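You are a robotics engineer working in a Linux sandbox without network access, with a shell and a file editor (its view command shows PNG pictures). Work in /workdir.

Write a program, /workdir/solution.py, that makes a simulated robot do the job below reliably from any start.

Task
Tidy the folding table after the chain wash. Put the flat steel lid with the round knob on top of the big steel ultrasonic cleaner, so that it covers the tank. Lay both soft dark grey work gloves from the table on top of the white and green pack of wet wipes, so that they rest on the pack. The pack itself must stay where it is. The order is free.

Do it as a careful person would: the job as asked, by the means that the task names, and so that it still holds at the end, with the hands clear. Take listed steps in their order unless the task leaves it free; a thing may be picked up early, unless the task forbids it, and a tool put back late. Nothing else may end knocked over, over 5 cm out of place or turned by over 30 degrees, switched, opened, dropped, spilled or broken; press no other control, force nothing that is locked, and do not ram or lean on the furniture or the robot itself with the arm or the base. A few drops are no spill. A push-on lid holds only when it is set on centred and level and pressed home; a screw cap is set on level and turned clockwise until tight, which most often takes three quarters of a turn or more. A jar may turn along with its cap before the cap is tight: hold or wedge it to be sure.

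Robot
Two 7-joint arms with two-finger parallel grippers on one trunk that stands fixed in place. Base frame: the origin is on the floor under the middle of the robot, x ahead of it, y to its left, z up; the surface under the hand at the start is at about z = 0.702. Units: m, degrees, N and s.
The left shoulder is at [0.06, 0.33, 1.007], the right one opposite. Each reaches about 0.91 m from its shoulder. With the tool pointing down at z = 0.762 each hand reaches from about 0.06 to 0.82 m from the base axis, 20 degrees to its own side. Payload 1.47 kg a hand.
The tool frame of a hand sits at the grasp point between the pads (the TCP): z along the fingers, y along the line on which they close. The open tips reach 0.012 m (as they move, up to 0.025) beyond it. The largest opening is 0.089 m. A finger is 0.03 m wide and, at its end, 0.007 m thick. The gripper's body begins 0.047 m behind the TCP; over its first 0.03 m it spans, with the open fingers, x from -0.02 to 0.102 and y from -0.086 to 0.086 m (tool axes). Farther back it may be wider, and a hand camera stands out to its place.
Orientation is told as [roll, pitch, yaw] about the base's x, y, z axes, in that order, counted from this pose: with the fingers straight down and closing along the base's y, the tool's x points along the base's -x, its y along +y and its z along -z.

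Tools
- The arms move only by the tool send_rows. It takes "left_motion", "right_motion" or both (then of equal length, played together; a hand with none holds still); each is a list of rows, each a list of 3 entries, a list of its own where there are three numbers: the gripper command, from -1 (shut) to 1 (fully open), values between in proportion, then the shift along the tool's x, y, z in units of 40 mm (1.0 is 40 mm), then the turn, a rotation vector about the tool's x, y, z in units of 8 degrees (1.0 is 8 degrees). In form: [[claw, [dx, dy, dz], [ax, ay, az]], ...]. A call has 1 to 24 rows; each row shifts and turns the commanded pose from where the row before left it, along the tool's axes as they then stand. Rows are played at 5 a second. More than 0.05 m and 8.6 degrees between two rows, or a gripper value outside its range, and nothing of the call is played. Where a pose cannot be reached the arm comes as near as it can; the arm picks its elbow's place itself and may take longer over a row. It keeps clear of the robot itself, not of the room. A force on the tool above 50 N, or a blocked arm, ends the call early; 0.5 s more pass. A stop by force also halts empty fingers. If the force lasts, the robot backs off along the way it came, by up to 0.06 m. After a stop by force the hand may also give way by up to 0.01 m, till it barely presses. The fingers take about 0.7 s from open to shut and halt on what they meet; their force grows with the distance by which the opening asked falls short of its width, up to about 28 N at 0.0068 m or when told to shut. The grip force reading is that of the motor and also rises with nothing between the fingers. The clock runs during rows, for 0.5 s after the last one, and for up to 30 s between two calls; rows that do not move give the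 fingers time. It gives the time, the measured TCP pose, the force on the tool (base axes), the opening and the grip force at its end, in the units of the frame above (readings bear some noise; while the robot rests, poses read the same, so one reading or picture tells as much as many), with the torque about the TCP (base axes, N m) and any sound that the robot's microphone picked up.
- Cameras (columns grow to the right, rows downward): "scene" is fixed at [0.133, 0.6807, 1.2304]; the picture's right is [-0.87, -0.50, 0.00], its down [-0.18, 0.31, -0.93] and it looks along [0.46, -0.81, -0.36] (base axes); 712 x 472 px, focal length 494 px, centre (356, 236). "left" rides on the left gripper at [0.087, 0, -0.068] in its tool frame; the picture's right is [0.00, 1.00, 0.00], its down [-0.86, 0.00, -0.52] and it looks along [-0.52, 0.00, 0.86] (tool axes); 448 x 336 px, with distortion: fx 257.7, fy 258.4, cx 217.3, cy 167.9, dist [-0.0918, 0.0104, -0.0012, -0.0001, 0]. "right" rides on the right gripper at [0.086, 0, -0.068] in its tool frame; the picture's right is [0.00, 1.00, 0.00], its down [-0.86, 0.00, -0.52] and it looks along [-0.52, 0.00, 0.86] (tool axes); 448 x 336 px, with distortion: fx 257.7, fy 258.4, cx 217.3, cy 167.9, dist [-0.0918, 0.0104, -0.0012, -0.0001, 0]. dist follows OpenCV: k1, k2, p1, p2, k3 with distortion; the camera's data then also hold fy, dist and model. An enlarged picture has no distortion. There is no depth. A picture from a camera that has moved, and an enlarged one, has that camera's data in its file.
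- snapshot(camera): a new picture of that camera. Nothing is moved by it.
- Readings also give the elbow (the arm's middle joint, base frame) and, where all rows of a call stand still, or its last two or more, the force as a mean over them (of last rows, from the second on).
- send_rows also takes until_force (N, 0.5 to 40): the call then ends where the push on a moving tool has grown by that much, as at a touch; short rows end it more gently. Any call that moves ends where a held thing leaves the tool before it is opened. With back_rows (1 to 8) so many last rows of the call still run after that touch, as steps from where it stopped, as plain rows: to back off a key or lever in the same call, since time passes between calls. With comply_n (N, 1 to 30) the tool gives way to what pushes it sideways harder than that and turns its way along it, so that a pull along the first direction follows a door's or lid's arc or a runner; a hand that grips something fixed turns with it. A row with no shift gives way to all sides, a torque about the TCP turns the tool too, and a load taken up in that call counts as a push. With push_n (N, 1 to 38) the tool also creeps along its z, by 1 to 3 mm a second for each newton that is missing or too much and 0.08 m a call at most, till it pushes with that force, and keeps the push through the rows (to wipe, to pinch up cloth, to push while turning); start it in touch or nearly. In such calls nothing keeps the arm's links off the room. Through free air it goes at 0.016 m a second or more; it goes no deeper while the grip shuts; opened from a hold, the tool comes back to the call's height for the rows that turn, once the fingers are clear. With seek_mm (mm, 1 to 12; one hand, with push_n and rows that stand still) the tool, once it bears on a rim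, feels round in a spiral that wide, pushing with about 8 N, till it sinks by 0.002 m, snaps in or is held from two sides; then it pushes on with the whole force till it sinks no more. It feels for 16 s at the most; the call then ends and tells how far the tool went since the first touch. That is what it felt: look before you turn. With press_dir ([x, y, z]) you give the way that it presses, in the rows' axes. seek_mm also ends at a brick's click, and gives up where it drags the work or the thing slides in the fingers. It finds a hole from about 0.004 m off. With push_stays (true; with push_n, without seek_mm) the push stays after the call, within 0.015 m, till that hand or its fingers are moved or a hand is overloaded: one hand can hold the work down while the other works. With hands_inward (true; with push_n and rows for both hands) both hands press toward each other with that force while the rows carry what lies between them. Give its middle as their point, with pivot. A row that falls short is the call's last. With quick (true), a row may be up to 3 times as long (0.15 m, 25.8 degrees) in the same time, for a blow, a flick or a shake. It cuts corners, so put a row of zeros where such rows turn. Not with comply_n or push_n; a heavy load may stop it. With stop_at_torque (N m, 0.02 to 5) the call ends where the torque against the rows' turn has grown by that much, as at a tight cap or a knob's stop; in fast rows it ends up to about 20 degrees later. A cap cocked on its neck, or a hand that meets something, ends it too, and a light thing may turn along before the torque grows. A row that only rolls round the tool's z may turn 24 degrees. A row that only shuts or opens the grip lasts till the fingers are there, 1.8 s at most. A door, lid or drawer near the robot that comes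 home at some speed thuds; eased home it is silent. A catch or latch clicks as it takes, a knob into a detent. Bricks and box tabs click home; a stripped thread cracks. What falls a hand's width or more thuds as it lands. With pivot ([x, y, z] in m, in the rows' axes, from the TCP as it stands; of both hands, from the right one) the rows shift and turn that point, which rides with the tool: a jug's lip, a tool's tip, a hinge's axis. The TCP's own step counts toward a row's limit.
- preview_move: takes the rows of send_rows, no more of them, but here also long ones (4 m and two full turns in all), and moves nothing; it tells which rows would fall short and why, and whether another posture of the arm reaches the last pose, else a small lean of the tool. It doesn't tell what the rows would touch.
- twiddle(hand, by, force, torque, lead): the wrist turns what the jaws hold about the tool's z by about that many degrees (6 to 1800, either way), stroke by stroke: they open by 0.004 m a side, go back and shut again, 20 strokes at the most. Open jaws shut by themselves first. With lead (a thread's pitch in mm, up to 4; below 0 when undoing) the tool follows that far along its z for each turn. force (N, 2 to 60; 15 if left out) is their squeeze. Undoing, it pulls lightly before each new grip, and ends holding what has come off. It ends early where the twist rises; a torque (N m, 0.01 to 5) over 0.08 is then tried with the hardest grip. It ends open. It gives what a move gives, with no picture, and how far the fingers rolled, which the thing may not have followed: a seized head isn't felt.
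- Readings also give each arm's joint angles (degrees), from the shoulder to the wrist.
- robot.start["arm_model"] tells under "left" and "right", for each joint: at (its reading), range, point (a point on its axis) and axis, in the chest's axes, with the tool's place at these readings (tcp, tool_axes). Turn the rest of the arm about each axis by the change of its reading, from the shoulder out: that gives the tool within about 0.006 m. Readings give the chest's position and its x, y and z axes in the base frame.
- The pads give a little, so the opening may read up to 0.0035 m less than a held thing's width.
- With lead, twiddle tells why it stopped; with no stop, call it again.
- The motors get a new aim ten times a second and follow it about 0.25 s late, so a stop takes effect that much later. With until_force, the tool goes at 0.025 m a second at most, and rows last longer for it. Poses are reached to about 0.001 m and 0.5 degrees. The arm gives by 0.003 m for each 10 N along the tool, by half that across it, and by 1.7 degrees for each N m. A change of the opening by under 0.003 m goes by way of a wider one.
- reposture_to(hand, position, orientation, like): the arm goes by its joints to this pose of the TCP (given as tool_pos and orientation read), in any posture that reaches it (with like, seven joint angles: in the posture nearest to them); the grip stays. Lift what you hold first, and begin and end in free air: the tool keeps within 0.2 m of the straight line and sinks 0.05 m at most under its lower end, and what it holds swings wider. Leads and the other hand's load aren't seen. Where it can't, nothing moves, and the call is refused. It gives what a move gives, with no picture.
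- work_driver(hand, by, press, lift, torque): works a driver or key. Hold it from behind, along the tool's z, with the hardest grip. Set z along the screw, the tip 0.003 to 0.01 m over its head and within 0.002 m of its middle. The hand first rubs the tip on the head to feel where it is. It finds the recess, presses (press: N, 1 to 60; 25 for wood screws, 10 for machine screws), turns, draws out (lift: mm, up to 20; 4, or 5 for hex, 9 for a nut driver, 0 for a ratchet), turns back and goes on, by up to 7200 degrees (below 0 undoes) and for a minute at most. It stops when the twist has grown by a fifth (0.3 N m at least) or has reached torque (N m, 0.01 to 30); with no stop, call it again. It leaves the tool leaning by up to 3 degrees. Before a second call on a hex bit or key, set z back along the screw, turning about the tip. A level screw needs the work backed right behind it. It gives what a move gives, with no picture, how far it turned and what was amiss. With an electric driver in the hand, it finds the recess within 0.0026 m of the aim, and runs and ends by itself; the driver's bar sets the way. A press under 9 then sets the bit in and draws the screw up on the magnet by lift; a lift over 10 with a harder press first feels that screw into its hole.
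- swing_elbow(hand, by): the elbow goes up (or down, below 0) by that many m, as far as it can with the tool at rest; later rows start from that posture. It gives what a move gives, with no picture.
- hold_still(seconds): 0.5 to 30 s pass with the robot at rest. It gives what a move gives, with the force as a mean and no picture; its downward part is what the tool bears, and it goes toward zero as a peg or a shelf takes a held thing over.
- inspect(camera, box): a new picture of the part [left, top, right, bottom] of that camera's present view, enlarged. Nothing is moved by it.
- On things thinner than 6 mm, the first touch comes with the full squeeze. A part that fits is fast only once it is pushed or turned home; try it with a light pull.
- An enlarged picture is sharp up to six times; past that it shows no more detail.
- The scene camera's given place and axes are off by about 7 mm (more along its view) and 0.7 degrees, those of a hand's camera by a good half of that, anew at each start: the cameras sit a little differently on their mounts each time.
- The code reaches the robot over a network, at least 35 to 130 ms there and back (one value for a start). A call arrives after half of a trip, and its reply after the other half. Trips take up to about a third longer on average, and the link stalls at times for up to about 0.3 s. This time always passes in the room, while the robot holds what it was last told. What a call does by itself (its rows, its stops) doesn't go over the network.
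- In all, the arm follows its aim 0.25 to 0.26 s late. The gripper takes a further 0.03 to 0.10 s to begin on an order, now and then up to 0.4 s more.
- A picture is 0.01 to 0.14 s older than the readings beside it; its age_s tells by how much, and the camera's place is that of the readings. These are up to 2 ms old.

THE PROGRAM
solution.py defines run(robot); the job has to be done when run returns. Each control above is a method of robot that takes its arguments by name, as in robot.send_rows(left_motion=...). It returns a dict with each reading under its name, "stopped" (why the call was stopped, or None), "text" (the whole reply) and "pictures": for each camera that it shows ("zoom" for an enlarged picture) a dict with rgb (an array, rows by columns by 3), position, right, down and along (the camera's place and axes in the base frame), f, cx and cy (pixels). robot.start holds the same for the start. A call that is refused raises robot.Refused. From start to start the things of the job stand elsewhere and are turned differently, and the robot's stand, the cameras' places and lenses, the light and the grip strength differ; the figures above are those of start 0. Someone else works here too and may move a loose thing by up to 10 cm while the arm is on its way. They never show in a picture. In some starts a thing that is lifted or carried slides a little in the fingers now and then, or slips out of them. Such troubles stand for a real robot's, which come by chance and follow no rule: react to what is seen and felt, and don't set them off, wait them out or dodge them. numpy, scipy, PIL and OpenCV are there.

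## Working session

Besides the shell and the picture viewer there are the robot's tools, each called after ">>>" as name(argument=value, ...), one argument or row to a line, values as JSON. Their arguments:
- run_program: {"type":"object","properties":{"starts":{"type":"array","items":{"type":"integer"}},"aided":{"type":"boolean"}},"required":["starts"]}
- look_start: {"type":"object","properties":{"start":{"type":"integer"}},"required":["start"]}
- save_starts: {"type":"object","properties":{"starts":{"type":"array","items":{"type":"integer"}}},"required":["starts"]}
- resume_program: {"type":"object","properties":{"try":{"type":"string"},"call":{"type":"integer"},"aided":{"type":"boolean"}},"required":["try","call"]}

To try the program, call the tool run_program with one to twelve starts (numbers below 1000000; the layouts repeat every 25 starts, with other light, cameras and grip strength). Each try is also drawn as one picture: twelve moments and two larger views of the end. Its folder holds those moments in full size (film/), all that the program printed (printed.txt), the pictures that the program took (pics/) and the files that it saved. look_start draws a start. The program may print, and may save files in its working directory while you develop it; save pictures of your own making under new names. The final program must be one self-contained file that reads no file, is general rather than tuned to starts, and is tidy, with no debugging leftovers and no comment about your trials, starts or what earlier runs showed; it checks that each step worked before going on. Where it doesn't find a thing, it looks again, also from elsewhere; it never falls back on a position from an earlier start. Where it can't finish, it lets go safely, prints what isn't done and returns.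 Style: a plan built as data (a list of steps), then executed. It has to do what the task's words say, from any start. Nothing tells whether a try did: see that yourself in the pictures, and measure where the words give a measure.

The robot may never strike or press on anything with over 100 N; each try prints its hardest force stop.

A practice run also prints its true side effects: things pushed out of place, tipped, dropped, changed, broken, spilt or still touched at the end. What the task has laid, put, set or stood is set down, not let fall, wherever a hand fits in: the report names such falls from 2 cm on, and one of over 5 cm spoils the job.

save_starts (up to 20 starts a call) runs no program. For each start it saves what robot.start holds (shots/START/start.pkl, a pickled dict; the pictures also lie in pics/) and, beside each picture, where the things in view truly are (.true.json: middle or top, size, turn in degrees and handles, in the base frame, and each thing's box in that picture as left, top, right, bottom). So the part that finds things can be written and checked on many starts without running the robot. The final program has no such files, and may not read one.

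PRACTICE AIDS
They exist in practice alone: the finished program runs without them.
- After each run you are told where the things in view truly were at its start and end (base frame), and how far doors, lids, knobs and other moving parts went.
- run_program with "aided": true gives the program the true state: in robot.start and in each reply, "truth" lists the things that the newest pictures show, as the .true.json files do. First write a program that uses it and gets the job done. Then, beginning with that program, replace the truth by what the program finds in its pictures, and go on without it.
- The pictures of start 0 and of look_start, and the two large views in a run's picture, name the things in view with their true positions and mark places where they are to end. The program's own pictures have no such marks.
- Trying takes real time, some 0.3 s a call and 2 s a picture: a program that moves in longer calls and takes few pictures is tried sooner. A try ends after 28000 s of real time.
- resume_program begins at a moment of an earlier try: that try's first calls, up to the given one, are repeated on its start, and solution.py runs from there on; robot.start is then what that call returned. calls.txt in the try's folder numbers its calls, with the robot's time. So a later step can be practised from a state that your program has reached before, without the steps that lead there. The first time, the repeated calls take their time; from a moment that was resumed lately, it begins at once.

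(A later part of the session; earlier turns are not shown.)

>>> run_program(
  starts=[2,11,12,13,14,22],
  aided=true,
)

```text
start 2: the program crashed; ended at 105 s after 61 calls; force stops 0; side effects: none; picture: runs/029_start2/film.png
truly, at the start (base frame, m): steel lid middle [0.449, -0.467, 0.716], turned 79.0 degrees; cleaner rim top [0.718, -0.061, 0.964], turned -88.0 degrees; work glove middle [0.506, 0.204, 0.726]; wet wipes pack middle [0.521, -0.047, 0.744], turned -88.0 degrees; work glove middle [0.501, 0.212, 0.71]; wire dipping basket middle [0.655, 0.209, 0.97], turned -90.0 degrees; wipes flap middle [0.532, -0.055, 0.791], turned to -0.0 degrees (shut 0.0, open 150.0); time button middle [0.635, -0.125, 0.802], slid to -0.0 (shut 0.0, open 0.002); run button middle [0.634, -0.088, 0.802], slid to -0.0 (shut 0.0, open 0.002); length of bicycle chain middle [0.456, -0.2, 0.705], turned 0.0 degrees; temperature button middle [0.632, -0.031, 0.802], slid to -0.0 (shut 0.0, open 0.002); dome lid middle [0.655, 0.209, 0.833], turned -90.0 degrees; three chain link middle [0.482, -0.2, 0.705], turned to -0.0 degrees (shut 0.0, open 80.0); twenty-four chain link middle [0.469, -0.247, 0.705], turned to -0.0 degrees (shut 0.0, open 80.0); heat button middle [0.631, 0.007, 0.802], slid to -0.0 (shut 0.0, open 0.002); five chain link middle [0.507, -0.2, 0.705], turned to -0.0 degrees (shut 0.0, open 80.0)
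truly, at the end (base frame, m): steel lid middle [0.718, -0.061, 0.969], turned -178.0 degrees; cleaner rim top [0.718, -0.061, 0.964], turned -88.0 degrees; work glove middle [0.506, 0.204, 0.726]; wet wipes pack middle [0.521, -0.047, 0.744], turned -88.0 degrees; work glove middle [0.501, 0.212, 0.71]; melter power button middle [0.572, 0.151, 0.735], slid to -0.0 (shut 0.0, open 0.002); cooler button middle [0.596, 0.124, 0.733], slid to -0.0 (shut 0.0, open 0.002); wax melter middle [0.664, 0.208, 0.89], turned -90.0 degrees; wipes flap middle [0.532, -0.055, 0.791], turned to -0.0 degrees (shut 0.0, open 150.0); dome lid middle [0.655, 0.209, 0.833], turned -90.0 degrees; wire dipping basket middle [0.655, 0.209, 0.97], turned -90.0 degrees; ultrasonic cleaner middle [0.719, -0.079, 0.833], turned -88.0 degrees; five chain link middle [0.507, -0.2, 0.705], turned to -0.0 degrees (shut 0.0, open 80.0); three chain link middle [0.482, -0.2, 0.705], turned to -0.0 degrees (shut 0.0, open 80.0); six chain link middle [0.52, -0.2, 0.705], turned to -0.0 degrees (shut 0.0, open 80.0); seven chain link middle [0.533, -0.2, 0.705], turned to -0.0 degrees (shut 0.0, open 80.0)
truly, parts that move: wipes flap turns from 0 (shut) to 150 (open) degrees: -0 at the start, -0 to -0 on the way, -0 at the end; time button slides from 0 (shut) to 2 (open) mm: -0 at the start, -0 to -0 on the way, -0 at the end; run button slides from 0 (shut) to 2 (open) mm: -0 at the start, -0 to -0 on the way, -0 at the end; temperature button slides from 0 (shut) to 2 (open) mm: -0 at the start, -0 to -0 on the way, -0 at the end; three chain link turns from 0 (shut) to 80 (open) degrees: -0 at the start, -0 to -0 on the way, -0 at the end; twenty-four chain link turns from 0 (shut) to 80 (open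) degrees: -0 at the start, -0 to -0 on the way, -0 at the end; heat button slides from 0 (shut) to 2 (open) mm: -0 at the start, -0 to -0 on the way, -0 at the end; five chain link turns from 0 (shut) to 80 (open) degrees: -0 at the start, -0 to -0 on the way, -0 at the end
Traceback (most recent call last):
  File "solution.py", line 1178, in run
    def run(robot): _run(_Rob(robot))
                    ~~~~^^^^^^^^^^^^^
  File "solution.py", line 1125, in run
    if not carry_out(job, task):
           ~~~~~~~~~^^^^^^^^^^^
  File "solution.py", line 1111, in carry_out
    step()
    ~~~~^^
  File "solution.py", line 1166, in g
    try: r=f(s,*a,**k)
           ~^^^^^^^^^^
  File "solution.py", line 1016, in pinch_cuff
    start, sweep = arm.pose, self.choose_sweep()
                             ~~~~~~~~~~~~~~~~~^^
  File "solution.py", line 1168, in g
    if name.startswith('choose'): log('STEP',name,[_ps(x) if isinstance(x,Pose) else _r(x) for x in ([r] if isinstance(r,Pose) else r)])
                                                                                                     ^^^^^^^^^^^^^^^^^^^^^^^^^^^^^^^^
TypeError: 'numpy.float64' object is not iterable

start 11: the program crashed; ended at 103 s after 62 calls; force stops 0; side effects: none; picture: runs/029_start11/film.png
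truly, at the start (base frame, m): steel lid middle [0.608, -0.3, 0.716], turned -90.0 degrees; cleaner rim top [0.718, -0.011, 0.964], turned -88.0 degrees; work glove middle [0.506, 0.254, 0.726]; wet wipes pack middle [0.31, -0.069, 0.744], turned 90.0 degrees; work glove middle [0.501, 0.262, 0.71]; wire dipping basket middle [0.655, 0.259, 0.97], turned -90.0 degrees; wipes flap middle [0.299, -0.061, 0.791], turned to -0.0 degrees (shut 0.0, open 150.0); dome lid middle [0.655, 0.259, 0.833], turned -90.0 degrees; heat button middle [0.631, 0.057, 0.802], slid to -0.0 (shut 0.0, open 0.002); temperature button middle [0.632, 0.019, 0.802], slid to -0.0 (shut 0.0, open 0.002)
truly, at the end (base frame, m): steel lid middle [0.719, -0.012, 0.969], turned 2.0 degrees; cleaner rim top [0.718, -0.011, 0.964], turned -88.0 degrees; work glove middle [0.506, 0.254, 0.726]; wet wipes pack middle [0.31, -0.069, 0.744], turned 90.0 degrees; work glove middle [0.501, 0.262, 0.71]; melter power button middle [0.572, 0.201, 0.735], slid to -0.0 (shut 0.0, open 0.002); cooler button middle [0.597, 0.174, 0.733], slid to -0.0 (shut 0.0, open 0.002); wax melter middle [0.664, 0.258, 0.89], turned -90.0 degrees; dome lid middle [0.655, 0.259, 0.833], turned -90.0 degrees; wire dipping basket middle [0.655, 0.259, 0.97], turned -90.0 degrees; ultrasonic cleaner middle [0.719, -0.029, 0.833], turned -88.0 degrees; wipes flap middle [0.299, -0.061, 0.791], turned to -0.0 degrees (shut 0.0, open 150.0); five chain link middle [0.507, -0.15, 0.705], turned to -0.0 degrees (shut 0.0, open 80.0); three chain link middle [0.482, -0.15, 0.705], turned to -0.0 degrees (shut 0.0, open 80.0); six chain link middle [0.52, -0.15, 0.705], turned to -0.0 degrees (shut 0.0, open 80.0); seven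 chain link middle [0.533, -0.15, 0.705], turned to -0.0 degrees (shut 0.0, open 80.0)
truly, parts that move: wipes flap turns from 0 (shut) to 150 (open) degrees: -0 at the start, -0 to -0 on the way, -0 at the end; heat button slides from 0 (shut) to 2 (open) mm: -0 at the start, -0 to -0 on the way, -0 at the end; temperature button slides from 0 (shut) to 2 (open) mm: -0 at the start, -0 to -0 on the way, -0 at the end; drain valve turns from 0 (shut) to 90 (open) degrees: -0 at the start, -0 to -0 on the way, -0 at the end; time button slides from 0 (shut) to 2 (open) mm: -0 at the start, -0 to -0 on the way, -0 at the end; fifteen chain link turns from 0 (shut) to 80 (open) degrees: -0 at the start, -0 to -0 on the way, -0 at the end; seventeen chain link turns from 0 (shut) to 80 (open) degrees: -0 at the start, -0 to -0 on the way, -0 at the end; nineteen chain link turns from 0 (shut) to 80 (open) degrees: -0 at the start, -0 to -0 on the way, -0 at the end
Traceback (most recent call last):
  File "solution.py", line 1178, in run
    def run(robot): _run(_Rob(robot))
                    ~~~~^^^^^^^^^^^^^
  File "solution.py", line 1125, in run
    if not carry_out(job, task):
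           ~~~~~~~~~^^^^^^^^^^^
  File "solution.py", line 1111, in carry_out
    step()
    ~~~~^^
  File "solution.py", line 1166, in g
    try: r=f(s,*a,**k)
           ~^^^^^^^^^^
  File "solution.py", line 1016, in pinch_cuff
    start, sweep = arm.pose, self.choose_sweep()
                             ~~~~~~~~~~~~~~~~~^^
  File "solution.py", line 1168, in g
    if name.startswith('choose'): log('STEP',name,[_ps(x) if isinstance(x,Pose) else _r(x) for x in ([r] if isinstance(r,Pose) else r)])
                                                                                                     ^^^^^^^^^^^^^^^^^^^^^^^^^^^^^^^^
TypeError: 'numpy.float64' object is not iterable

start 12: the program crashed; ended at 99 s after 60 calls; force stops 0; side effects: none; picture: runs/029_start12/film.png
truly, at the start (base frame, m): steel lid middle [0.608, -0.35, 0.716], turned -90.0 degrees; cleaner rim top [0.718, -0.061, 0.964], turned -88.0 degrees; work glove middle [0.506, 0.204, 0.726]; wet wipes pack middle [0.393, -0.071, 0.744], turned -161.0 degrees; work glove middle [0.501, 0.212, 0.71]; wire dipping basket middle [0.655, 0.209, 0.97], turned -90.0 degrees; wipes flap middle [0.389, -0.084, 0.791], turned to -0.0 degrees (shut 0.0, open 150.0); dome lid middle [0.655, 0.209, 0.833], turned -90.0 degrees; time button middle [0.635, -0.125, 0.802], slid to -0.0 (shut 0.0, open 0.002); run button middle [0.634, -0.088, 0.802], slid to -0.0 (shut 0.0, open 0.002); heat button middle [0.631, 0.007, 0.802], slid to -0.0 (shut 0.0, open 0.002)
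truly, at the end (base frame, m): steel lid middle [0.718, -0.062, 0.969], turned 2.0 degrees; cleaner rim top [0.718, -0.061, 0.964], turned -88.0 degrees; work glove middle [0.506, 0.204, 0.726]; wet wipes pack middle [0.393, -0.071, 0.744], turned -161.0 degrees; work glove middle [0.501, 0.212, 0.71]; melter power button middle [0.572, 0.151, 0.735], slid to -0.0 (shut 0.0, open 0.002); cooler button middle [0.596, 0.124, 0.733], slid to -0.0 (shut 0.0, open 0.002); wax melter middle [0.664, 0.208, 0.89], turned -90.0 degrees; dome lid middle [0.655, 0.209, 0.833], turned -90.0 degrees; wipes flap middle [0.389, -0.084, 0.791], turned to -0.0 degrees (shut 0.0, open 150.0); wire dipping basket middle [0.655, 0.209, 0.97], turned -90.0 degrees; ultrasonic cleaner middle [0.719, -0.079, 0.833], turned -88.0 degrees; five chain link middle [0.507, -0.2, 0.705], turned to -0.0 degrees (shut 0.0, open 80.0); three chain link middle [0.482, -0.2, 0.705], turned to -0.0 degrees (shut 0.0, open 80.0); seven chain link middle [0.533, -0.2, 0.705], turned to -0.0 degrees (shut 0.0, open 80.0); length of bicycle chain middle [0.456, -0.2, 0.705], turned 0.0 degrees
truly, parts that move: wipes flap turns from 0 (shut) to 150 (open) degrees: -0 at the start, -0 to -0 on the way, -0 at the end; time button slides from 0 (shut) to 2 (open) mm: -0 at the start, -0 to -0 on the way, -0 at the end; run button slides from 0 (shut) to 2 (open) mm: -0 at the start, -0 to -0 on the way, -0 at the end; heat button slides from 0 (shut) to 2 (open) mm: -0 at the start, -0 to -0 on the way, -0 at the end; drain valve turns from 0 (shut) to 90 (open) degrees: -0 at the start, -0 to -0 on the way, 0 at the end; fifteen chain link turns from 0 (shut) to 80 (open) degrees: -0 at the start, -0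 to -0 on the way, -0 at the end; seventeen chain link turns from 0 (shut) to 80 (open) degrees: -0 at the start, -0 to -0 on the way, -0 at the end; nineteen chain link turns from 0 (shut) to 80 (open) degrees: -0 at the start, -0 to -0 on the way, -0 at the end
Traceback (most recent call last):
  File "solution.py", line 1178, in run
    def run(robot): _run(_Rob(robot))
                    ~~~~^^^^^^^^^^^^^
  File "solution.py", line 1125, in run
    if not carry_out(job, task):
           ~~~~~~~~~^^^^^^^^^^^
  File "solution.py", line 1111, in carry_out
    step()
    ~~~~^^
  File "solution.py", line 1166, in g
    try: r=f(s,*a,**k)
           ~^^^^^^^^^^
  File "solution.py", line 1016, in pinch_cuff
    start, sweep = arm.pose, self.choose_sweep()
                             ~~~~~~~~~~~~~~~~~^^
  File "solution.py", line 1168, in g
    if name.startswith('choose'): log('STEP',name,[_ps(x) if isinstance(x,Pose) else _r(x) for x in ([r] if isinstance(r,Pose) else r)])
                                                                                                     ^^^^^^^^^^^^^^^^^^^^^^^^^^^^^^^^
TypeError: 'numpy.float64' object is not iterable

start 13: the program crashed; ended at 107 s after 63 calls; force stops 0; side effects: none; picture: runs/029_start13/film.png
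truly, at the start (base frame, m): steel lid middle [0.658, -0.3, 0.716], turned -90.0 degrees; cleaner rim top [0.768, -0.011, 0.964], turned -88.0 degrees; work glove middle [0.556, 0.254, 0.726]; wet wipes pack middle [0.343, -0.016, 0.744], turned 98.0 degrees; work glove middle [0.551, 0.262, 0.71]; wipes flap middle [0.331, -0.01, 0.791], turned to -0.0 degrees (shut 0.0, open 150.0); wire dipping basket middle [0.705, 0.259, 0.97], turned -90.0 degrees; length of bicycle chain middle [0.506, -0.15, 0.705], turned 0.0 degrees
truly, at the end (base frame, m): steel lid middle [0.768, -0.011, 0.969], turned 2.0 degrees; cleaner rim top [0.768, -0.011, 0.964], turned -88.0 degrees; work glove middle [0.556, 0.254, 0.726]; wet wipes pack middle [0.343, -0.016, 0.744], turned 98.0 degrees; work glove middle [0.551, 0.262, 0.71]; melter power button middle [0.622, 0.201, 0.735], slid to -0.0 (shut 0.0, open 0.002); cooler button middle [0.647, 0.174, 0.733], slid to -0.0 (shut 0.0, open 0.002); wax melter middle [0.714, 0.258, 0.89], turned -90.0 degrees; dome lid middle [0.705, 0.259, 0.833], turned -90.0 degrees; wire dipping basket middle [0.705, 0.259, 0.97], turned -90.0 degrees; wipes flap middle [0.331, -0.01, 0.791], turned to -0.0 degrees (shut 0.0, open 150.0); ultrasonic cleaner middle [0.769, -0.029, 0.833], turned -88.0 degrees; four chain link middle [0.544, -0.15, 0.705], turned to -0.0 degrees (shut 0.0, open 80.0); five chain link middle [0.557, -0.15, 0.705], turned to -0.0 degrees (shut 0.0, open 80.0); three chain link middle [0.532, -0.15, 0.705], turned to -0.0 degrees (shut 0.0, open 80.0); six chain link middle [0.57, -0.15, 0.705], turned to -0.0 degrees (shut 0.0, open 80.0)
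truly, parts that move: wipes flap turns from 0 (shut) to 150 (open) degrees: -0 at the start, -0 to -0 on the way, -0 at the end; drain valve turns from 0 (shut) to 90 (open) degrees: -0 at the start, -0 to -0 on the way, 0 at the end; time button slides from 0 (shut) to 2 (open) mm: -0 at the start, -0 to -0 on the way, -0 at the end; run button slides from 0 (shut) to 2 (open) mm: -0 at the start, -0 to -0 on the way, -0 at the end; sixteen chain link turns from 0 (shut) to 80 (open) degrees: 0 at the start, 0 to 0 on the way, 0 at the end; fifteen chain link turns from 0 (shut) to 80 (open) degrees: -0 at the start, -0 to -0 on the way, -0 at the end; seventeen chain link turns from 0 (shut) to 80 (open) degrees: -0 at the start, -0 to -0 on the way, -0 at the end; eighteen chain link turns from 0 (shut) to 80 (open) degrees: -0 at the start, -0 to -0 on the way, -0 at the end
Traceback (most recent call last):
  File "solution.py", line 1178, in run
    def run(robot): _run(_Rob(robot))
                    ~~~~^^^^^^^^^^^^^
  File "solution.py", line 1125, in run
    if not carry_out(job, task):
           ~~~~~~~~~^^^^^^^^^^^
  File "solution.py", line 1111, in carry_out
    step()
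    ~~~~^^
  File "solution.py", line 1166, in g
    try: r=f(s,*a,**k)
           ~^^^^^^^^^^
  File "solution.py", line 1016, in pinch_cuff
    start, sweep = arm.pose, self.choose_sweep()
                             ~~~~~~~~~~~~~~~~~^^
  File "solution.py", line 1168, in g
    if name.startswith('choose'): log('STEP',name,[_ps(x) if isinstance(x,Pose) else _r(x) for x in ([r] if isinstance(r,Pose) else r)])
                                                                                                     ^^^^^^^^^^^^^^^^^^^^^^^^^^^^^^^^
TypeError: 'numpy.float64' object is not iterable

start 14: the program crashed; ended at 102 s after 62 calls; force stops 0; side effects: none; picture: runs/029_start14/film.png
truly, at the start (base frame, m): steel lid middle [0.366, -0.398, 0.716], turned -107.0 degrees; cleaner rim top [0.718, -0.111, 0.964], turned -88.0 degrees; work glove middle [0.506, 0.154, 0.726]; wet wipes pack middle [0.317, 0.018, 0.744], turned -77.0 degrees; work glove middle [0.501, 0.162, 0.71]; wire dipping basket middle [0.655, 0.159, 0.97], turned -90.0 degrees; wipes flap middle [0.329, 0.013, 0.791], turned to -0.0 degrees (shut 0.0, open 150.0); dome lid middle [0.655, 0.159, 0.833], turned -90.0 degrees
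truly, at the end (base frame, m): steel lid middle [0.718, -0.112, 0.969], turned 2.0 degrees; cleaner rim top [0.718, -0.111, 0.964], turned -88.0 degrees; work glove middle [0.506, 0.154, 0.726]; wet wipes pack middle [0.317, 0.018, 0.744], turned -77.0 degrees; work glove middle [0.501, 0.162, 0.71]; melter power button middle [0.572, 0.101, 0.735], slid to -0.0 (shut 0.0, open 0.002); cooler button middle [0.596, 0.074, 0.733], slid to -0.0 (shut 0.0, open 0.002); wax melter middle [0.664, 0.158, 0.89], turned -90.0 degrees; wipes flap middle [0.329, 0.013, 0.791], turned to -0.0 degrees (shut 0.0, open 150.0); dome lid middle [0.655, 0.159, 0.833], turned -90.0 degrees; wire dipping basket middle [0.655, 0.159, 0.97], turned -90.0 degrees; ultrasonic cleaner middle [0.719, -0.129, 0.833], turned -88.0 degrees; five chain link middle [0.507, -0.25, 0.705], turned to -0.0 degrees (shut 0.0, open 80.0); three chain link middle [0.482, -0.25, 0.705], turned to -0.0 degrees (shut 0.0, open 80.0); seven chain link middle [0.532, -0.25, 0.705], turned to -0.0 degrees (shut 0.0, open 80.0); length of bicycle chain middle [0.456, -0.25, 0.705], turned 0.0 degrees
truly, parts that move: wipes flap turns from 0 (shut) to 150 (open) degrees: -0 at the start, -0 to -0 on the way, -0 at the end; twenty-four chain link turns from 0 (shut) to 80 (open) degrees: -0 at the start, -0 to -0 on the way, -0 at the end; twenty-three chain link turns from 0 (shut) to 80 (open) degrees: 0 at the start, 0 to 0 on the way, 0 at the end; twenty-one chain link turns from 0 (shut) to 80 (open) degrees: 0 at the start, 0 to 0 on the way, 0 at the end; three chain link turns from 0 (shut) to 80 (open) degrees: -0 at the start, -0 to -0 on the way, -0 at the end; nineteen chain link turns from 0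 (shut) to 80 (open) degrees: -0 at the start, -0 to -0 on the way, -0 at the end; five chain link turns from 0 (shut) to 80 (open) degrees: -0 at the start, -0 to -0 on the way, -0 at the end; seven chain link turns from 0 (shut) to 80 (open) degrees: -0 at the start, -0 to -0 on the way, -0 at the end
Traceback (most recent call last):
  File "solution.py", line 1178, in run
    def run(robot): _run(_Rob(robot))
                    ~~~~^^^^^^^^^^^^^
  File "solution.py", line 1125, in run
    if not carry_out(job, task):
           ~~~~~~~~~^^^^^^^^^^^
  File "solution.py", line 1111, in carry_out
    step()
    ~~~~^^
  File "solution.py", line 1166, in g
    try: r=f(s,*a,**k)
           ~^^^^^^^^^^
  File "solution.py", line 1016, in pinch_cuff
    start, sweep = arm.pose, self.choose_sweep()
                             ~~~~~~~~~~~~~~~~~^^
  File "solution.py", line 1168, in g
    if name.startswith('choose'): log('STEP',name,[_ps(x) if isinstance(x,Pose) else _r(x) for x in ([r] if isinstance(r,Pose) else r)])
                                                                                                     ^^^^^^^^^^^^^^^^^^^^^^^^^^^^^^^^
TypeError: 'numpy.float64' object is not iterable

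start 22: the program crashed; ended at 125 s after 72 calls; force stops 0; side effects: none; picture: runs/029_start22/film.png
truly, at the start (base frame, m): steel lid middle [0.413, -0.376, 0.716], turned 92.0 degrees; cleaner rim top [0.718, 0.039, 0.964], turned -88.0 degrees; work glove middle [0.506, 0.304, 0.726]; wet wipes pack middle [0.336, 0.112, 0.744], turned 85.0 degrees; work glove middle [0.501, 0.312, 0.71]; wipes flap middle [0.326, 0.121, 0.791], turned to -0.0 degrees (shut 0.0, open 150.0); time button middle [0.635, -0.025, 0.802], slid to -0.0 (shut 0.0, open 0.002); run button middle [0.634, 0.012, 0.802], slid to -0.0 (shut 0.0, open 0.002); wire dipping basket middle [0.655, 0.309, 0.97], turned -90.0 degrees; length of bicycle chain middle [0.456, -0.1, 0.705], turned 0.0 degrees; three chain link middle [0.482, -0.1, 0.705], turned to -0.0 degrees (shut 0.0, open 80.0); temperature button middle [0.632, 0.069, 0.802], slid to -0.0 (shut 0.0, open 0.002); twenty-four chain link middle [0.469, -0.147, 0.705], turned to -0.0 degrees (shut 0.0, open 80.0); twenty-three chain link middle [0.482, -0.147, 0.705], turned to 0.0 degrees (shut 0.0, open 80.0)
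truly, at the end (base frame, m): steel lid middle [0.719, 0.04, 0.969], turned -178.0 degrees; cleaner rim top [0.718, 0.039, 0.964], turned -88.0 degrees; work glove middle [0.512, 0.187, 0.726]; wet wipes pack middle [0.336, 0.112, 0.744], turned 85.0 degrees; work glove middle [0.507, 0.196, 0.71]; wipes flap middle [0.326, 0.121, 0.791], turned to -0.0 degrees (shut 0.0, open 150.0); six chain link middle [0.52, -0.1, 0.705], turned to -0.0 degrees (shut 0.0, open 80.0); five chain link middle [0.507, -0.1, 0.705], turned to -0.0 degrees (shut 0.0, open 80.0); seven chain link middle [0.533, -0.1, 0.705], turned to -0.0 degrees (shut 0.0, open 80.0); four chain link middle [0.494, -0.1, 0.705], turned to -0.0 degrees (shut 0.0, open 80.0); eight chain link middle [0.545, -0.1, 0.705], turned to -0.0 degrees (shut 0.0, open 80.0); three chain link middle [0.482, -0.1, 0.705], turned to -0.0 degrees (shut 0.0, open 80.0); nine chain link middle [0.558, -0.1, 0.705], turned to -0.0 degrees (shut 0.0, open 80.0); two chain link middle [0.469, -0.1, 0.705], turned to -0.0 degrees (shut 0.0, open 80.0); ultrasonic cleaner middle [0.719, 0.021, 0.833], turned -88.0 degrees; ten chain link middle [0.571, -0.1, 0.705], turned to -0.0 degrees (shut 0.0, open 80.0)
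truly, parts that move: wipes flap turns from 0 (shut) to 150 (open) degrees: -0 at the start, -0 to -0 on the way, -0 at the end; time button slides from 0 (shut) to 2 (open) mm: -0 at the start, -0 to -0 on the way, -0 at the end; run button slides from 0 (shut) to 2 (open) mm: -0 at the start, -0 to -0 on the way, -0 at the end; three chain link turns from 0 (shut) to 80 (open) degrees: -0 at the start, -0 to -0 on the way, -0 at the end; temperature button slides from 0 (shut) to 2 (open) mm: -0 at the start, -0 to -0 on the way, -0 at the end; twenty-four chain link turns from 0 (shut) to 80 (open) degrees: -0 at the start, -0 to -0 on the way, -0 at the end; twenty-three chain link turns from 0 (shut) to 80 (open) degrees: 0 at the start, 0 to 0 on the way, 0 at the end; twenty-one chain link turns from 0 (shut) to 80 (open) degrees: 0 at the start, 0 to 0 on the way, 0 at the end
Traceback (most recent call last):
  File "solution.py", line 1178, in run
    def run(robot): _run(_Rob(robot))
                    ~~~~^^^^^^^^^^^^^
  File "solution.py", line 1125, in run
    if not carry_out(job, task):
           ~~~~~~~~~^^^^^^^^^^^
  File "solution.py", line 1111, in carry_out
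    step()
    ~~~~^^
  File "solution.py", line 1166, in g
    try: r=f(s,*a,**k)
           ~^^^^^^^^^^
  File "solution.py", line 1016, in pinch_cuff
    start, sweep = arm.pose, self.choose_sweep()
                             ~~~~~~~~~~~~~~~~~^^
  File "solution.py", line 1168, in g
    if name.startswith('choose'): log('STEP',name,[_ps(x) if isinstance(x,Pose) else _r(x) for x in ([r] if isinstance(r,Pose) else r)])
                                                                                                     ^^^^^^^^^^^^^^^^^^^^^^^^^^^^^^^^
TypeError: 'numpy.float64' object is not iterable
```

```bash
cd /workdir/dev && cat wrap.py && cat mk.sh && wc -l main.py
```

```text
# ---- dev wrapper
import pickle, sys, traceback
_LOG=open('log.txt','w'); _N=[0]; _T={}
def log(*a): print(*a,file=_LOG,flush=True)
def _r(v,k=1000): return np.round(np.asarray(v,float)*k,1).tolist()
def _ps(p): return None if p is None else (_r(p.at),round(p.yaw,1),round(math.degrees(math.acos(min(1,abs(p.axes[2,2])))),1))
def _caller():
    return '>'.join([f.name for f in traceback.extract_stack() if hasattr(Job,f.name) and f.name!='__init__'][:3])
def _tr(r):
    out=[]
    for t in r.get('truth',[]):
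        if t['name']=='steel lid': out.append(('lid',[round(x*1000) for x in t['centre']],t['yaw'],t['tilt']))
        if t['name']=='wet wipes pack': out.append(('pack',[round(x*1000) for x in t['centre']],t['yaw']))
        if t['name']=='work glove': out.append(('gl',[round(x*1000) for x in t['centre']],t['top_z']))
    new=[o for o in out if o not in _T.get('last',[])]; _T['last']=(_T.get('last',[]) if not new else [])+out
    return new or ''
class _Rob:
    def __init__(s,r): s.r=r; s.start=r.start; s.Refused=r.Refused; s.last=r.start
    def send_rows(s,**k):
        s.last=L=s.r.send_rows(**k); h='left' if 'left_motion' in k else 'right'
        log(' ',_caller(),len(k[h+'_motion']),'t',L['time_s'],_r(L[h+'_tool_pos']),L[h+'_orientation'],'F',L[h+'_ft_force'],'w',L[h+'_gripper_width'],(L['stopped'] or '')[:90],*[L[v] for v in L if 'sound' in v or 'hear' in v],_tr(L))
        return L
    def hold_still(s,**k): s.last=s.r.hold_still(**k); return s.last
    def snapshot(s,camera):
        r=s.r.snapshot(camera=camera); _N[0]+=1; tag=_caller().split('>')[0]
        pickle.dump({'pic':r['pictures'][camera],'truth':r.get('truth',[]),'tag':tag,'cam':camera,'mount':getattr(_J[0],camera).mount,'read':{k:v for k,v in s.last.items() if k not in('pictures','truth','text','arm_model')}},open(f'v{_N[0]:02d}_{tag}.pkl','wb'))
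        log('  pic',_N[0],_caller(),_tr(r)); return r
_J=[None]
def _hook(name):
    f=getattr(Job,name)
    def g(s,*a,**k):
        try: r=f(s,*a,**k)
        except Trouble as e: log('TROUBLE',name,e); raise
        if name.startswith('choose'): log('STEP',name,[_ps(x) if isinstance(x,Pose) else _r(x) for x in ([r] if isinstance(r,Pose) else r)])
        else: log('STEP',name,*[f'{k}={_ps(getattr(s,k))}' for k in('rim','pack','pot','lid','cuff') if k in name or (k,name) in(('rim','find_cleaner'),('cuff','find_glove'),('pack','gloves_are_laid'))],*([r] if r is not None else []),*([[(_r(s.pack.into(p.at)),round(wrap(p.yaw-s.pack.yaw))) for p in s.laid]] if 'laid' in name else []),*([_r(s.left.mount),_r(s.right.mount)] if 'calib' in name else []))
        return r
    g.__name__=name; setattr(Job,name,g)
for _n in list(vars(Job)):
    if _n.startswith(('find_','calibrate','grasp','carry','seat_','lid_is','gloves_are','lay_','choose','ease','make_room','pinch','recover','straddle','lift_')): _hook(_n)
_init=Job.__init__
def _i(s,r): _init(s,r); _J[0]=s
Job.__init__=_i
_run=run
def run(robot): _run(_Rob(robot))
#!/bin/bash
cd /workdir/dev; cat main.py wrap.py $1 > ../solution.py; python -m pyflakes main.py 2>/dev/null; python -c "import ast;ast.parse(open('../solution.py').read())"
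1132 main.py
```

```bash
cd /workdir/dev && sed -n 1,420p main.py
```

```text
"""Put the steel lid on the ultrasonic cleaner and lay both work gloves on the pack of wipes."""
import math
from collections import namedtuple
from functools import partial
from itertools import product

import cv2
import numpy as np
from scipy.ndimage import map_coordinates
from scipy.optimize import least_squares, minimize
from scipy.spatial.transform import Rotation
from scipy.special import expit

UP = np.array([0.0, 0.0, 1.0])
TABLE_Z = 0.702


# ------------------------------------------------------------------ geometry

def wrap(angle, period=360.0):
    return (angle + period / 2) % period - period / 2


def about_z(angle):
    return Rotation.from_euler("z", angle, degrees=True).as_matrix()


def heading(angle):
    return np.array([math.cos(math.radians(angle)), math.sin(math.radians(angle)), 0.0])


def bearing(vector):
    return math.degrees(math.atan2(vector[1], vector[0]))


def lean(azimuth, tilt):
    """Tool axes with the camera toward `azimuth` and the fingers raised that way by `tilt`."""
    return Rotation.from_euler("yz", [-tilt, azimuth], degrees=True).as_matrix() @ np.diag([1.0, -1.0, -1.0])


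class Pose(namedtuple("Pose", "at axes")):
    """Place and axes of a thing or of a tool."""

    @classmethod
    def level(cls, x, y, z, yaw):
        return cls(np.array([x, y, z], float), about_z(yaw))

    @property
    def yaw(self):
        return bearing(self.axes[:, 0])

    @property
    def slope(self):
        return math.degrees(math.acos(min(1.0, self.axes[2, 2])))

    def out(self, points):
        return self.at + np.asarray(points) @ self.axes.T

    def into(self, points):
        return (np.asarray(points) - self.at) @ self.axes

    def carrying(self, inner):
        return Pose(self.out(inner.at), self.axes @ inner.axes)

    def inverse(self):
        return Pose(self.into(np.zeros(3)), self.axes.T)

    def nudged(self, step):
        """Shifted by step[:3] and turned by the rotation vector step[3:], in base axes."""
        return Pose(self.at + step[:3], Rotation.from_rotvec(step[3:]).as_matrix() @ self.axes)

    def shifted(self, shift):
        return Pose(self.at + shift, self.axes)


# ------------------------------------------------------------------- gripper

FULL_OPENING = 0.0887


def tip_reach(opening):
    """How far the finger tips reach beyond the TCP; they swing on a parallel linkage."""
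    return math.sqrt(0.055 ** 2 - (opening / 2 - 0.0088) ** 2) - 0.030


def finger_points(opening, side):
    """Points along the edges of one finger and its linkage, in tool axes."""
    tip, inner = tip_reach(opening), opening / 2
    profile = np.array([(inner, tip), (inner + 0.007, tip), (inner + 0.036, tip - 0.061),
                        (max(inner + 0.042, 0.06), -0.07), (inner, -0.07), (inner, tip)])
    outline = np.linspace(profile[:-1], profile[1:], 8, endpoint=False).reshape(-1, 2)
    return np.array([(x, side * y, z) for x in (-0.015, 0.015) for y, z in outline])


def hand_points(opening):
    """Points on the skin of fingers, camera, gripper body and wrist, in tool axes."""
    slabs = [(-0.02, 0.02, 0.04, -0.047), (0.07, 0.102, 0.02, -0.047), (0.02, 0.102, 0.02, -0.08),
             (-0.07, 0.02, 0.03, -0.082), (-0.07, 0.07, 0.045, -0.14),
             (-0.055, 0.055, 0.055, -0.2), (-0.055, 0.055, 0.055, -0.28)]
    body = [(x, y, z) for back, front, half, z in slabs
            for x in np.linspace(back, front, 5) for y in np.linspace(-half, half, 5)]
    return np.vstack([finger_points(opening, -1), finger_points(opening, 1), body])


# -------------------------------------------------------------------- vision

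class View:
    """One picture of a hand camera. `mount` is that camera's shift and turn on its seat."""

    def __init__(self, picture, tool, opening, mount):
        self.rgb = np.asarray(picture["rgb"], np.float32)
        self.grey = cv2.GaussianBlur(self.rgb.mean(axis=2), (0, 0), 0.6)
        self.camera = Pose(np.array(picture["position"]),
                           np.array([picture["right"], picture["down"], picture["along"]]).T)
        self.focal = np.array([picture["f"], picture["fy"]])
        self.centre = np.array([picture["cx"], picture["cy"]])
        self.dist = np.array(picture["dist"])
        self.mount = mount
        self.clear = np.ones(self.grey.shape, np.uint8)
        for side in (-1, 1):
            outline = cv2.convexHull(self.pixels(tool.out(finger_points(opening, side))).astype(np.int32))
            cv2.fillConvexPoly(self.clear, outline, 0)
        self.clear = cv2.erode(self.clear, np.ones((13, 13), np.uint8))
        self.clear[:2] = self.clear[-2:] = self.clear[:, :2] = self.clear[:, -2:] = 0

    def pixels(self, points, mount=None):
        mount = self.mount if mount is None else mount
        local = self.camera.into(points) - mount[:3]
        local = local - np.cross(mount[3:], local)
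        x, y = np.moveaxis(np.clip(local[..., :2] / np.maximum(local[..., 2:], 1e-3), -1.5, 1.5), -1, 0)
        k1, k2, p1, p2, k3 = self.dist
        r2 = x * x + y * y
        radial = 1 + r2 * (k1 + r2 * (k2 + r2 * k3))
        bent = [x * radial + 2 * p1 * x * y + p2 * (r2 + 2 * x * x),
                y * radial + p1 * (r2 + 2 * y * y) + 2 * p2 * x * y]
        return self.centre + self.focal * np.stack(bent, axis=-1)

    @property
    def eye(self):
        return self.camera.out(self.mount[:3])

    def middle(self, z):
        """The point at height z in the middle of what the fingers leave free of the picture."""
        ray = self.camera.axes @ [0, -0.15, 1]
        return self.eye + ray * (z - self.eye[2]) / ray[2]

    def shows(self, pixels):
        return map_coordinates(self.clear, [pixels[..., 1], pixels[..., 0]], order=0) > 0

    def plan(self, centre, half, cell):
        """The level plane through `centre` as seen from above: colours, where it is seen, and its points."""
        steps = np.arange(-half, half + cell / 2, cell)
        points = centre + np.stack(np.broadcast_arrays(steps[:, None], steps[None, :], 0.0), axis=-1)
        pixels = self.pixels(points).astype(np.float32)
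        blur = 0.4 * cell * self.focal[0] / np.linalg.norm(centre - self.eye)
        source = cv2.GaussianBlur(self.rgb, (0, 0), blur)
        return cv2.remap(source, pixels, None, cv2.INTER_LINEAR), self.shows(pixels), points


def rectangle(length, width, z, sign, corner=0.02):
    """Edge points (x, y, z, outward normal, sign) of a rectangle; sign is that of the brightness step outward."""
    rows = []
    for side in (-1, 1):
        for t in np.linspace(-1, 1, int(length / 0.008)) * (length / 2 - corner):
            rows.append((t, side * width / 2, z, 0, side, 0, sign))
        for t in np.linspace(-1, 1, int(width / 0.008)) * (width / 2 - corner):
            rows.append((side * length / 2, t, z, side, 0, 0, sign))
    return np.array(rows)


def oval(half_x, half_y, z, sign):
    turn = np.linspace(0, 2 * np.pi, 48, endpoint=False)
    normals = np.column_stack([half_y * np.cos(turn), half_x * np.sin(turn), 0 * turn])
    normals /= np.linalg.norm(normals, axis=1, keepdims=True)
    return np.column_stack([half_x * np.cos(turn), half_y * np.sin(turn), z + 0 * turn, normals, sign + 0 * turn])


def match_stamp(layers, cell, stamp, angles):
    """Slide and turn a stamp over the layers of a plan; give the best score and its angle at every place.

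    stamp(angle) gives the stamp's points and their weights, one column for each layer.
    """
    scores = []
    for angle in angles:
        spots, weights = stamp(angle)
        cells = np.round(spots[:, :2] / cell).astype(int)
        radius = np.abs(cells).max(axis=0)
        kernel = np.zeros((*(2 * radius + 1), len(layers)), np.float32)
        np.add.at(kernel, tuple((cells + radius).T), weights)
        scores.append(sum(cv2.filter2D(layer.astype(np.float32), -1, kernel[..., k], borderType=cv2.BORDER_CONSTANT)
                          for k, layer in enumerate(layers)))
    return np.max(scores, axis=0), np.asarray(angles)[np.argmax(scores, axis=0)]


def best_match(points, scores, angles):
    peak = np.unravel_index(scores.argmax(), scores.shape)
    return float(scores[peak]), Pose.level(*points[peak], angles[peak])


def match_outline(view, edges, centre, half):
    """Rough pose of a level outline at the height of `centre`."""
    cell = 0.004
    rgb, seen, points = view.plan(centre, half, cell)
    grey = cv2.GaussianBlur(np.log(rgb.mean(axis=2) + 30), (0, 0), 0.7)
    gx, gy = np.gradient(grey)
    scale = seen / (np.hypot(gx, gy) + 0.04)

    def stamp(angle):
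        turn = about_z(angle).T
        return edges[:, :3] @ turn, (edges[:, 3:6] @ turn)[:, :2] * edges[:, 6:] / len(edges)

    return best_match(points, *match_stamp([gx * scale, gy * scale], cell, stamp, np.arange(0, 180, 2.5)))


Found = namedtuple("Found", "spots pixels normals expected")


def find_edges(view, edges, pose, span, mount=None):
    """Look up to `span` pixels to each side of an outline for the real edges."""
    pixels = view.pixels(pose.out(edges[:, :3]), mount)
    along = view.pixels(pose.out(edges[:, :3] + 1e-3 * np.cross(UP, edges[:, 3:6])), mount) - pixels
    outward = view.pixels(pose.out(edges[:, :3] + 1e-3 * edges[:, 3:6]), mount) - pixels
    along /= np.linalg.norm(along, axis=1, keepdims=True) + 1e-9
    normals = along[:, ::-1] * [1, -1]
    normals *= np.sign(np.sum(normals * outward, axis=1, keepdims=True))
    offsets = np.arange(-span - 1, span + 1.01, 0.25)
    track = pixels[:, None] + offsets[None, :, None] * normals[:, None]
    profile = sum(map_coordinates(view.grey, (track + s * along[:, None])[..., ::-1].transpose(2, 0, 1),
                                  order=1, mode="nearest") for s in (-1, 0, 1)) / 3
    step = (profile[:, 6:] - profile[:, :-6]) / 1.5 * edges[:, 6:]
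    offsets = offsets[3:-3]
    crest = np.zeros(step.shape, bool)
    crest[:, 1:-1] = (step[:, 1:-1] >= step[:, :-2]) & (step[:, 1:-1] > step[:, 2:]) & (step[:, 1:-1] > 3)
    merit = crest * np.sqrt(np.abs(step)) * np.exp(-0.5 * (offsets / span) ** 2)
    pick = merit.argmax(axis=1)
    seen = view.shows(pixels)
    good = seen & (merit.max(axis=1) > 0)
    return Found(edges[good, :3], (pixels + offsets[pick, None] * normals)[good], normals[good], int(seen.sum()))


def misfit(view, found, pose, mount=None):
    return np.sum((view.pixels(pose.out(found.spots), mount) - found.pixels) * found.normals, axis=1)


def support(view, edges, pose):
    """The share of the visible outline that lies on real edges, and the share of the outline that is visible."""
    slack = max(1.0, 0.001 * view.focal[0] / np.linalg.norm(pose.at - view.eye))
    found = find_edges(view, edges, pose, 2 * slack)
    return np.sum(np.abs(misfit(view, found, pose)) < slack) / max(found.expected, 1), found.expected / len(edges)


MOUNT_SPREAD = np.array([0.003, 0.003, 0.004, 0.006, 0.006, 0.006])
# How far a pose may be from its guess: shift in m, then turn in rad.
LEVEL = np.array([0.02, 0.02, 0.0005, 0.002, 0.002, 0.1])
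FREE = np.array([0.03, 0.03, 0.03, 0.2, 0.2, 0.2])
NEAR = np.array([0.003, 0.003, 0.001, 0.005, 0.005, 0.03])
HELD = np.array([0.002, 0.002, 0.002, 0.05, 0.05, 0.05])
KNOWN = np.array([0.0003, 0.0003, 0.0003, 0.002, 0.002, 0.002])


def fit_outline(views, edges, guess, spread=LEVEL, slack=0.008, calibrate=False):
    """Fit an outline to the edges in all views; with `calibrate` the camera's mount is fitted too."""
    mount = views[0].mount
    state = np.r_[np.zeros(6), mount / MOUNT_SPREAD] if calibrate else np.zeros(6)

    def unpack(values):
        return guess.nudged(values[:6] * spread), values[6:] * MOUNT_SPREAD if calibrate else mount

    for share in (1.0, 0.6, 0.35, 0.2):
        pose, seat = unpack(state)
        spans = [max(2.0, share * slack * view.focal[0] / np.linalg.norm(pose.at - view.eye)) for view in views]
        found = [find_edges(view, edges, pose, span, seat) for view, span in zip(views, spans)]

        def residuals(values):
            trial, trial_seat = unpack(values)
            parts = [values]
            for view, edge, span in zip(views, found, spans):
                scaled = misfit(view, edge, trial, trial_seat) / (0.3 * span)
                parts.append(0.15 * span * np.sign(scaled) * np.sqrt(np.log1p(scaled ** 2)))
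            return np.concatenate(parts)

        state = least_squares(residuals, state, max_nfev=15).x
    return unpack(state)


# ------------------------------------------------------------ the known things

FLANGE_EDGES = np.vstack([rectangle(0.3265, 0.1712, 0, -1), rectangle(0.292, 0.142, 0, 1)])
DOME_EDGES = oval(0.0265, 0.0355, -0.008, 1)
LID_EDGES = np.vstack([FLANGE_EDGES, DOME_EDGES])
LID_Z = TABLE_Z + 0.0092                    # flange of the lid as it lies on the table
KNOB = np.array([0, 0, 0.016])              # head of the knob, from the flange
KNOB_WIDTH = 0.0235
RIM_EDGES = np.vstack([rectangle(0.326, 0.180, 0, -1), rectangle(0.290, 0.143, 0, 1, corner=0.025)])
RIM_Z = TABLE_Z + 0.262
PACK_Z = TABLE_Z + 0.090                    # top of the pack's flap
PACK_HALF = np.array([0.125, 0.075])
POT_Z = TABLE_Z + 0.110                     # top of the cream pot that stands beside the gloves
CUFF_WIDTH = 0.069
CUFF_TO_PRINT = 0.1005
LEAST_LIKENESS = 0.64
GLOVE_THICKNESS = 0.0165


def grid(half_x, half_y, cell):
    x, y = np.meshgrid(np.arange(-half_x, half_x + 1e-6, cell), np.arange(-half_y, half_y + 1e-6, cell))
    return np.column_stack([x.ravel(), y.ravel(), np.zeros(x.size)])


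def balanced(inside):
    """Stamp weights that give 0 on an even surface and 1 on a perfect match."""
    return np.where(inside, 0.5 / inside.sum(), -0.5 / (~inside).sum())[:, None]


def turned(spots, weights, angle):
    return spots @ about_z(angle).T, weights


def is_green(rgb):
    red, green, blue = np.moveaxis(rgb, -1, 0)
    return (green > 1.12 * red) & (green > 1.25 * blue) & (green > 60)


def match_pack(view, centre, half):
    """The pack shows a green flap and a green band on white."""
    cell = 0.003
    rgb, seen, points = view.plan(np.r_[centre[:2], PACK_Z], half, cell)
    is_white = rgb.min(axis=2) > 165
    spots = grid(0.111, 0.066, cell)
    painted = np.all(np.abs(spots[:, :2] - [0.0085, 0.0105]) < [0.057, 0.039], axis=1) | (spots[:, 0] > 0.084)
    weights = balanced(painted)
    return best_match(points, *match_stamp([seen * (is_green(rgb) * 1.0 - is_white)], cell,
                                           partial(turned, spots, weights), np.arange(-180, 180, 3.0)))


def covered_share(view, pack):
    """How much of the pack's top is hidden under something dark; one glove hides a good half of it."""
    rgb, seen, points = view.plan(pack.at + 0.008 * UP, 0.15, 0.003)
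    top = rgb[seen & np.all(np.abs(pack.into(points)[..., :2]) < PACK_HALF - 0.008, axis=2)]
    return np.sum((top.mean(axis=1) < 135) & ~is_green(top)) / max(len(top), 1)


def match_pot(view, centre, half):
    """The pot shows a cream ring round a steel bowl."""
    cell = 0.002
    rgb, seen, points = view.plan(np.r_[centre[:2], POT_Z], half, cell)
    red, green, blue = np.moveaxis(rgb, -1, 0)
    is_cream = (green > 1.08 * blue) & (red > 0.97 * green) & (red < 1.18 * green) & (red > 130)
    spots = grid(0.086, 0.086, cell)
    radius = np.linalg.norm(spots, axis=1)
    ring = (radius > 0.062) & (radius < 0.086)
    return best_match(points, *match_stamp([seen * (2.0 * is_cream - 1)], cell,
                                           partial(turned, spots[ring], balanced(radius[ring] > 0.074)), [0.0]))


def print_stamp():
    """A disc of points on a glove's back, with weights of zero mean and unit length that are high on the words."""
    words = [(-0.0209, -0.0043, -0.0089, 0.0226), (-0.0209, -0.0043, -0.0237, -0.0145),
             (0.0054, 0.0218, -0.0153, 0.0153)]
    spots = grid(0.033, 0.033, 0.001)
    spots = spots[np.linalg.norm(spots, axis=1) < 0.033]
    x, y = spots[:, 0], spots[:, 1]
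    ink = sum(expit(np.array([x - x0, x1 - x, y - y0, y1 - y]) / 0.0008).prod(axis=0) for x0, x1, y0, y1 in words)
    ink -= ink.mean()
    return spots, ink / np.linalg.norm(ink)


PRINT_SPOTS, PRINT_WEIGHTS = print_stamp()
FAINT = 12.0 ** 2 * len(PRINT_SPOTS)        # contrast below which a likeness means nothing


def sample_print(view, glove):
    """The brightness at the stamp's points. A glove's pose is that of its print, with x toward the fingers."""
    return map_coordinates(view.grey, view.pixels(glove.out(PRINT_SPOTS)).T[::-1], order=1, mode="nearest")


def likeness(view, glove):
    grey = sample_print(view, glove)
    return grey @ PRINT_WEIGHTS / math.sqrt(grey.var() * len(grey) + FAINT)


def shows_print(view, glove, least):
    """Whether two bright lines of like brightness stand on dark cloth there."""
    grey, inked = sample_print(view, glove), PRINT_WEIGHTS > PRINT_WEIGHTS.max() / 2
    ground = np.percentile(grey[~inked], 70)
    dim, bright = sorted(grey[inked & (side * PRINT_SPOTS[:, 0] > 0)].mean() for side in (-1, 1))
    return ground < 0.75 * dim and dim - ground > 0.5 * (bright - ground) and likeness(view, glove) > least


def fit_print(views, guess, tilting=False):
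    """The pose near `guess` at which the print suits all views best."""
    ray = (guess.at - views[-1].eye) / (guess.at[2] - views[-1].eye[2])
    moves = np.zeros((6, 6))
    moves[:3, :3] = [[0.002, 0, 0], [0, 0.002, 0], 0.01 * ray]
    moves[3:, 3:] = [[0, 0, 0.08], [0, 0.2, 0], [0.2, 0, 0]]
    moves = moves if tilting else moves[:4]
    simplex = np.vstack([np.zeros(len(moves)), np.eye(len(moves))])
    best = minimize(lambda values: -sum(likeness(view, guess.nudged(values @ moves)) for view in views), simplex[0],
                    method="Nelder-Mead", options={"initial_simplex": simplex, "xatol": 0.03, "fatol": 2e-4})
    return guess.nudged(best.x @ moves)


def match_gloves(view):
    """All gloves that show their print, the highest first."""
    cell, found = 0.002, []
    for z in TABLE_Z + 0.025, PACK_Z + 0.015:
        rgb, seen, points = view.plan(view.middle(z), min(0.45, view.eye[2] - z), cell)
        grey = rgb.mean(axis=2)
        total, squares = (match_stamp([layer], cell, partial(turned, PRINT_SPOTS, 1.0), [0])[0]
                          for layer in (grey, grey ** 2))
        scores, angles = match_stamp([grey], cell, partial(turned, PRINT_SPOTS, PRINT_WEIGHTS[:, None]),
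                                     np.arange(-180, 180, 10.0))
        scores *= seen / np.sqrt(np.abs(squares - total ** 2 / len(PRINT_SPOTS)) + FAINT)
        for _ in range(8):
            rough = best_match(points, scores, angles)[1]
            scores[np.linalg.norm(points - rough.at, axis=2) < 0.03] = 0
            if shows_print(view, rough, 0.45):
                found.append(fit_print([view], rough))
    gloves = []
    for glove in sorted(found, key=lambda glove: -likeness(view, glove)):
```

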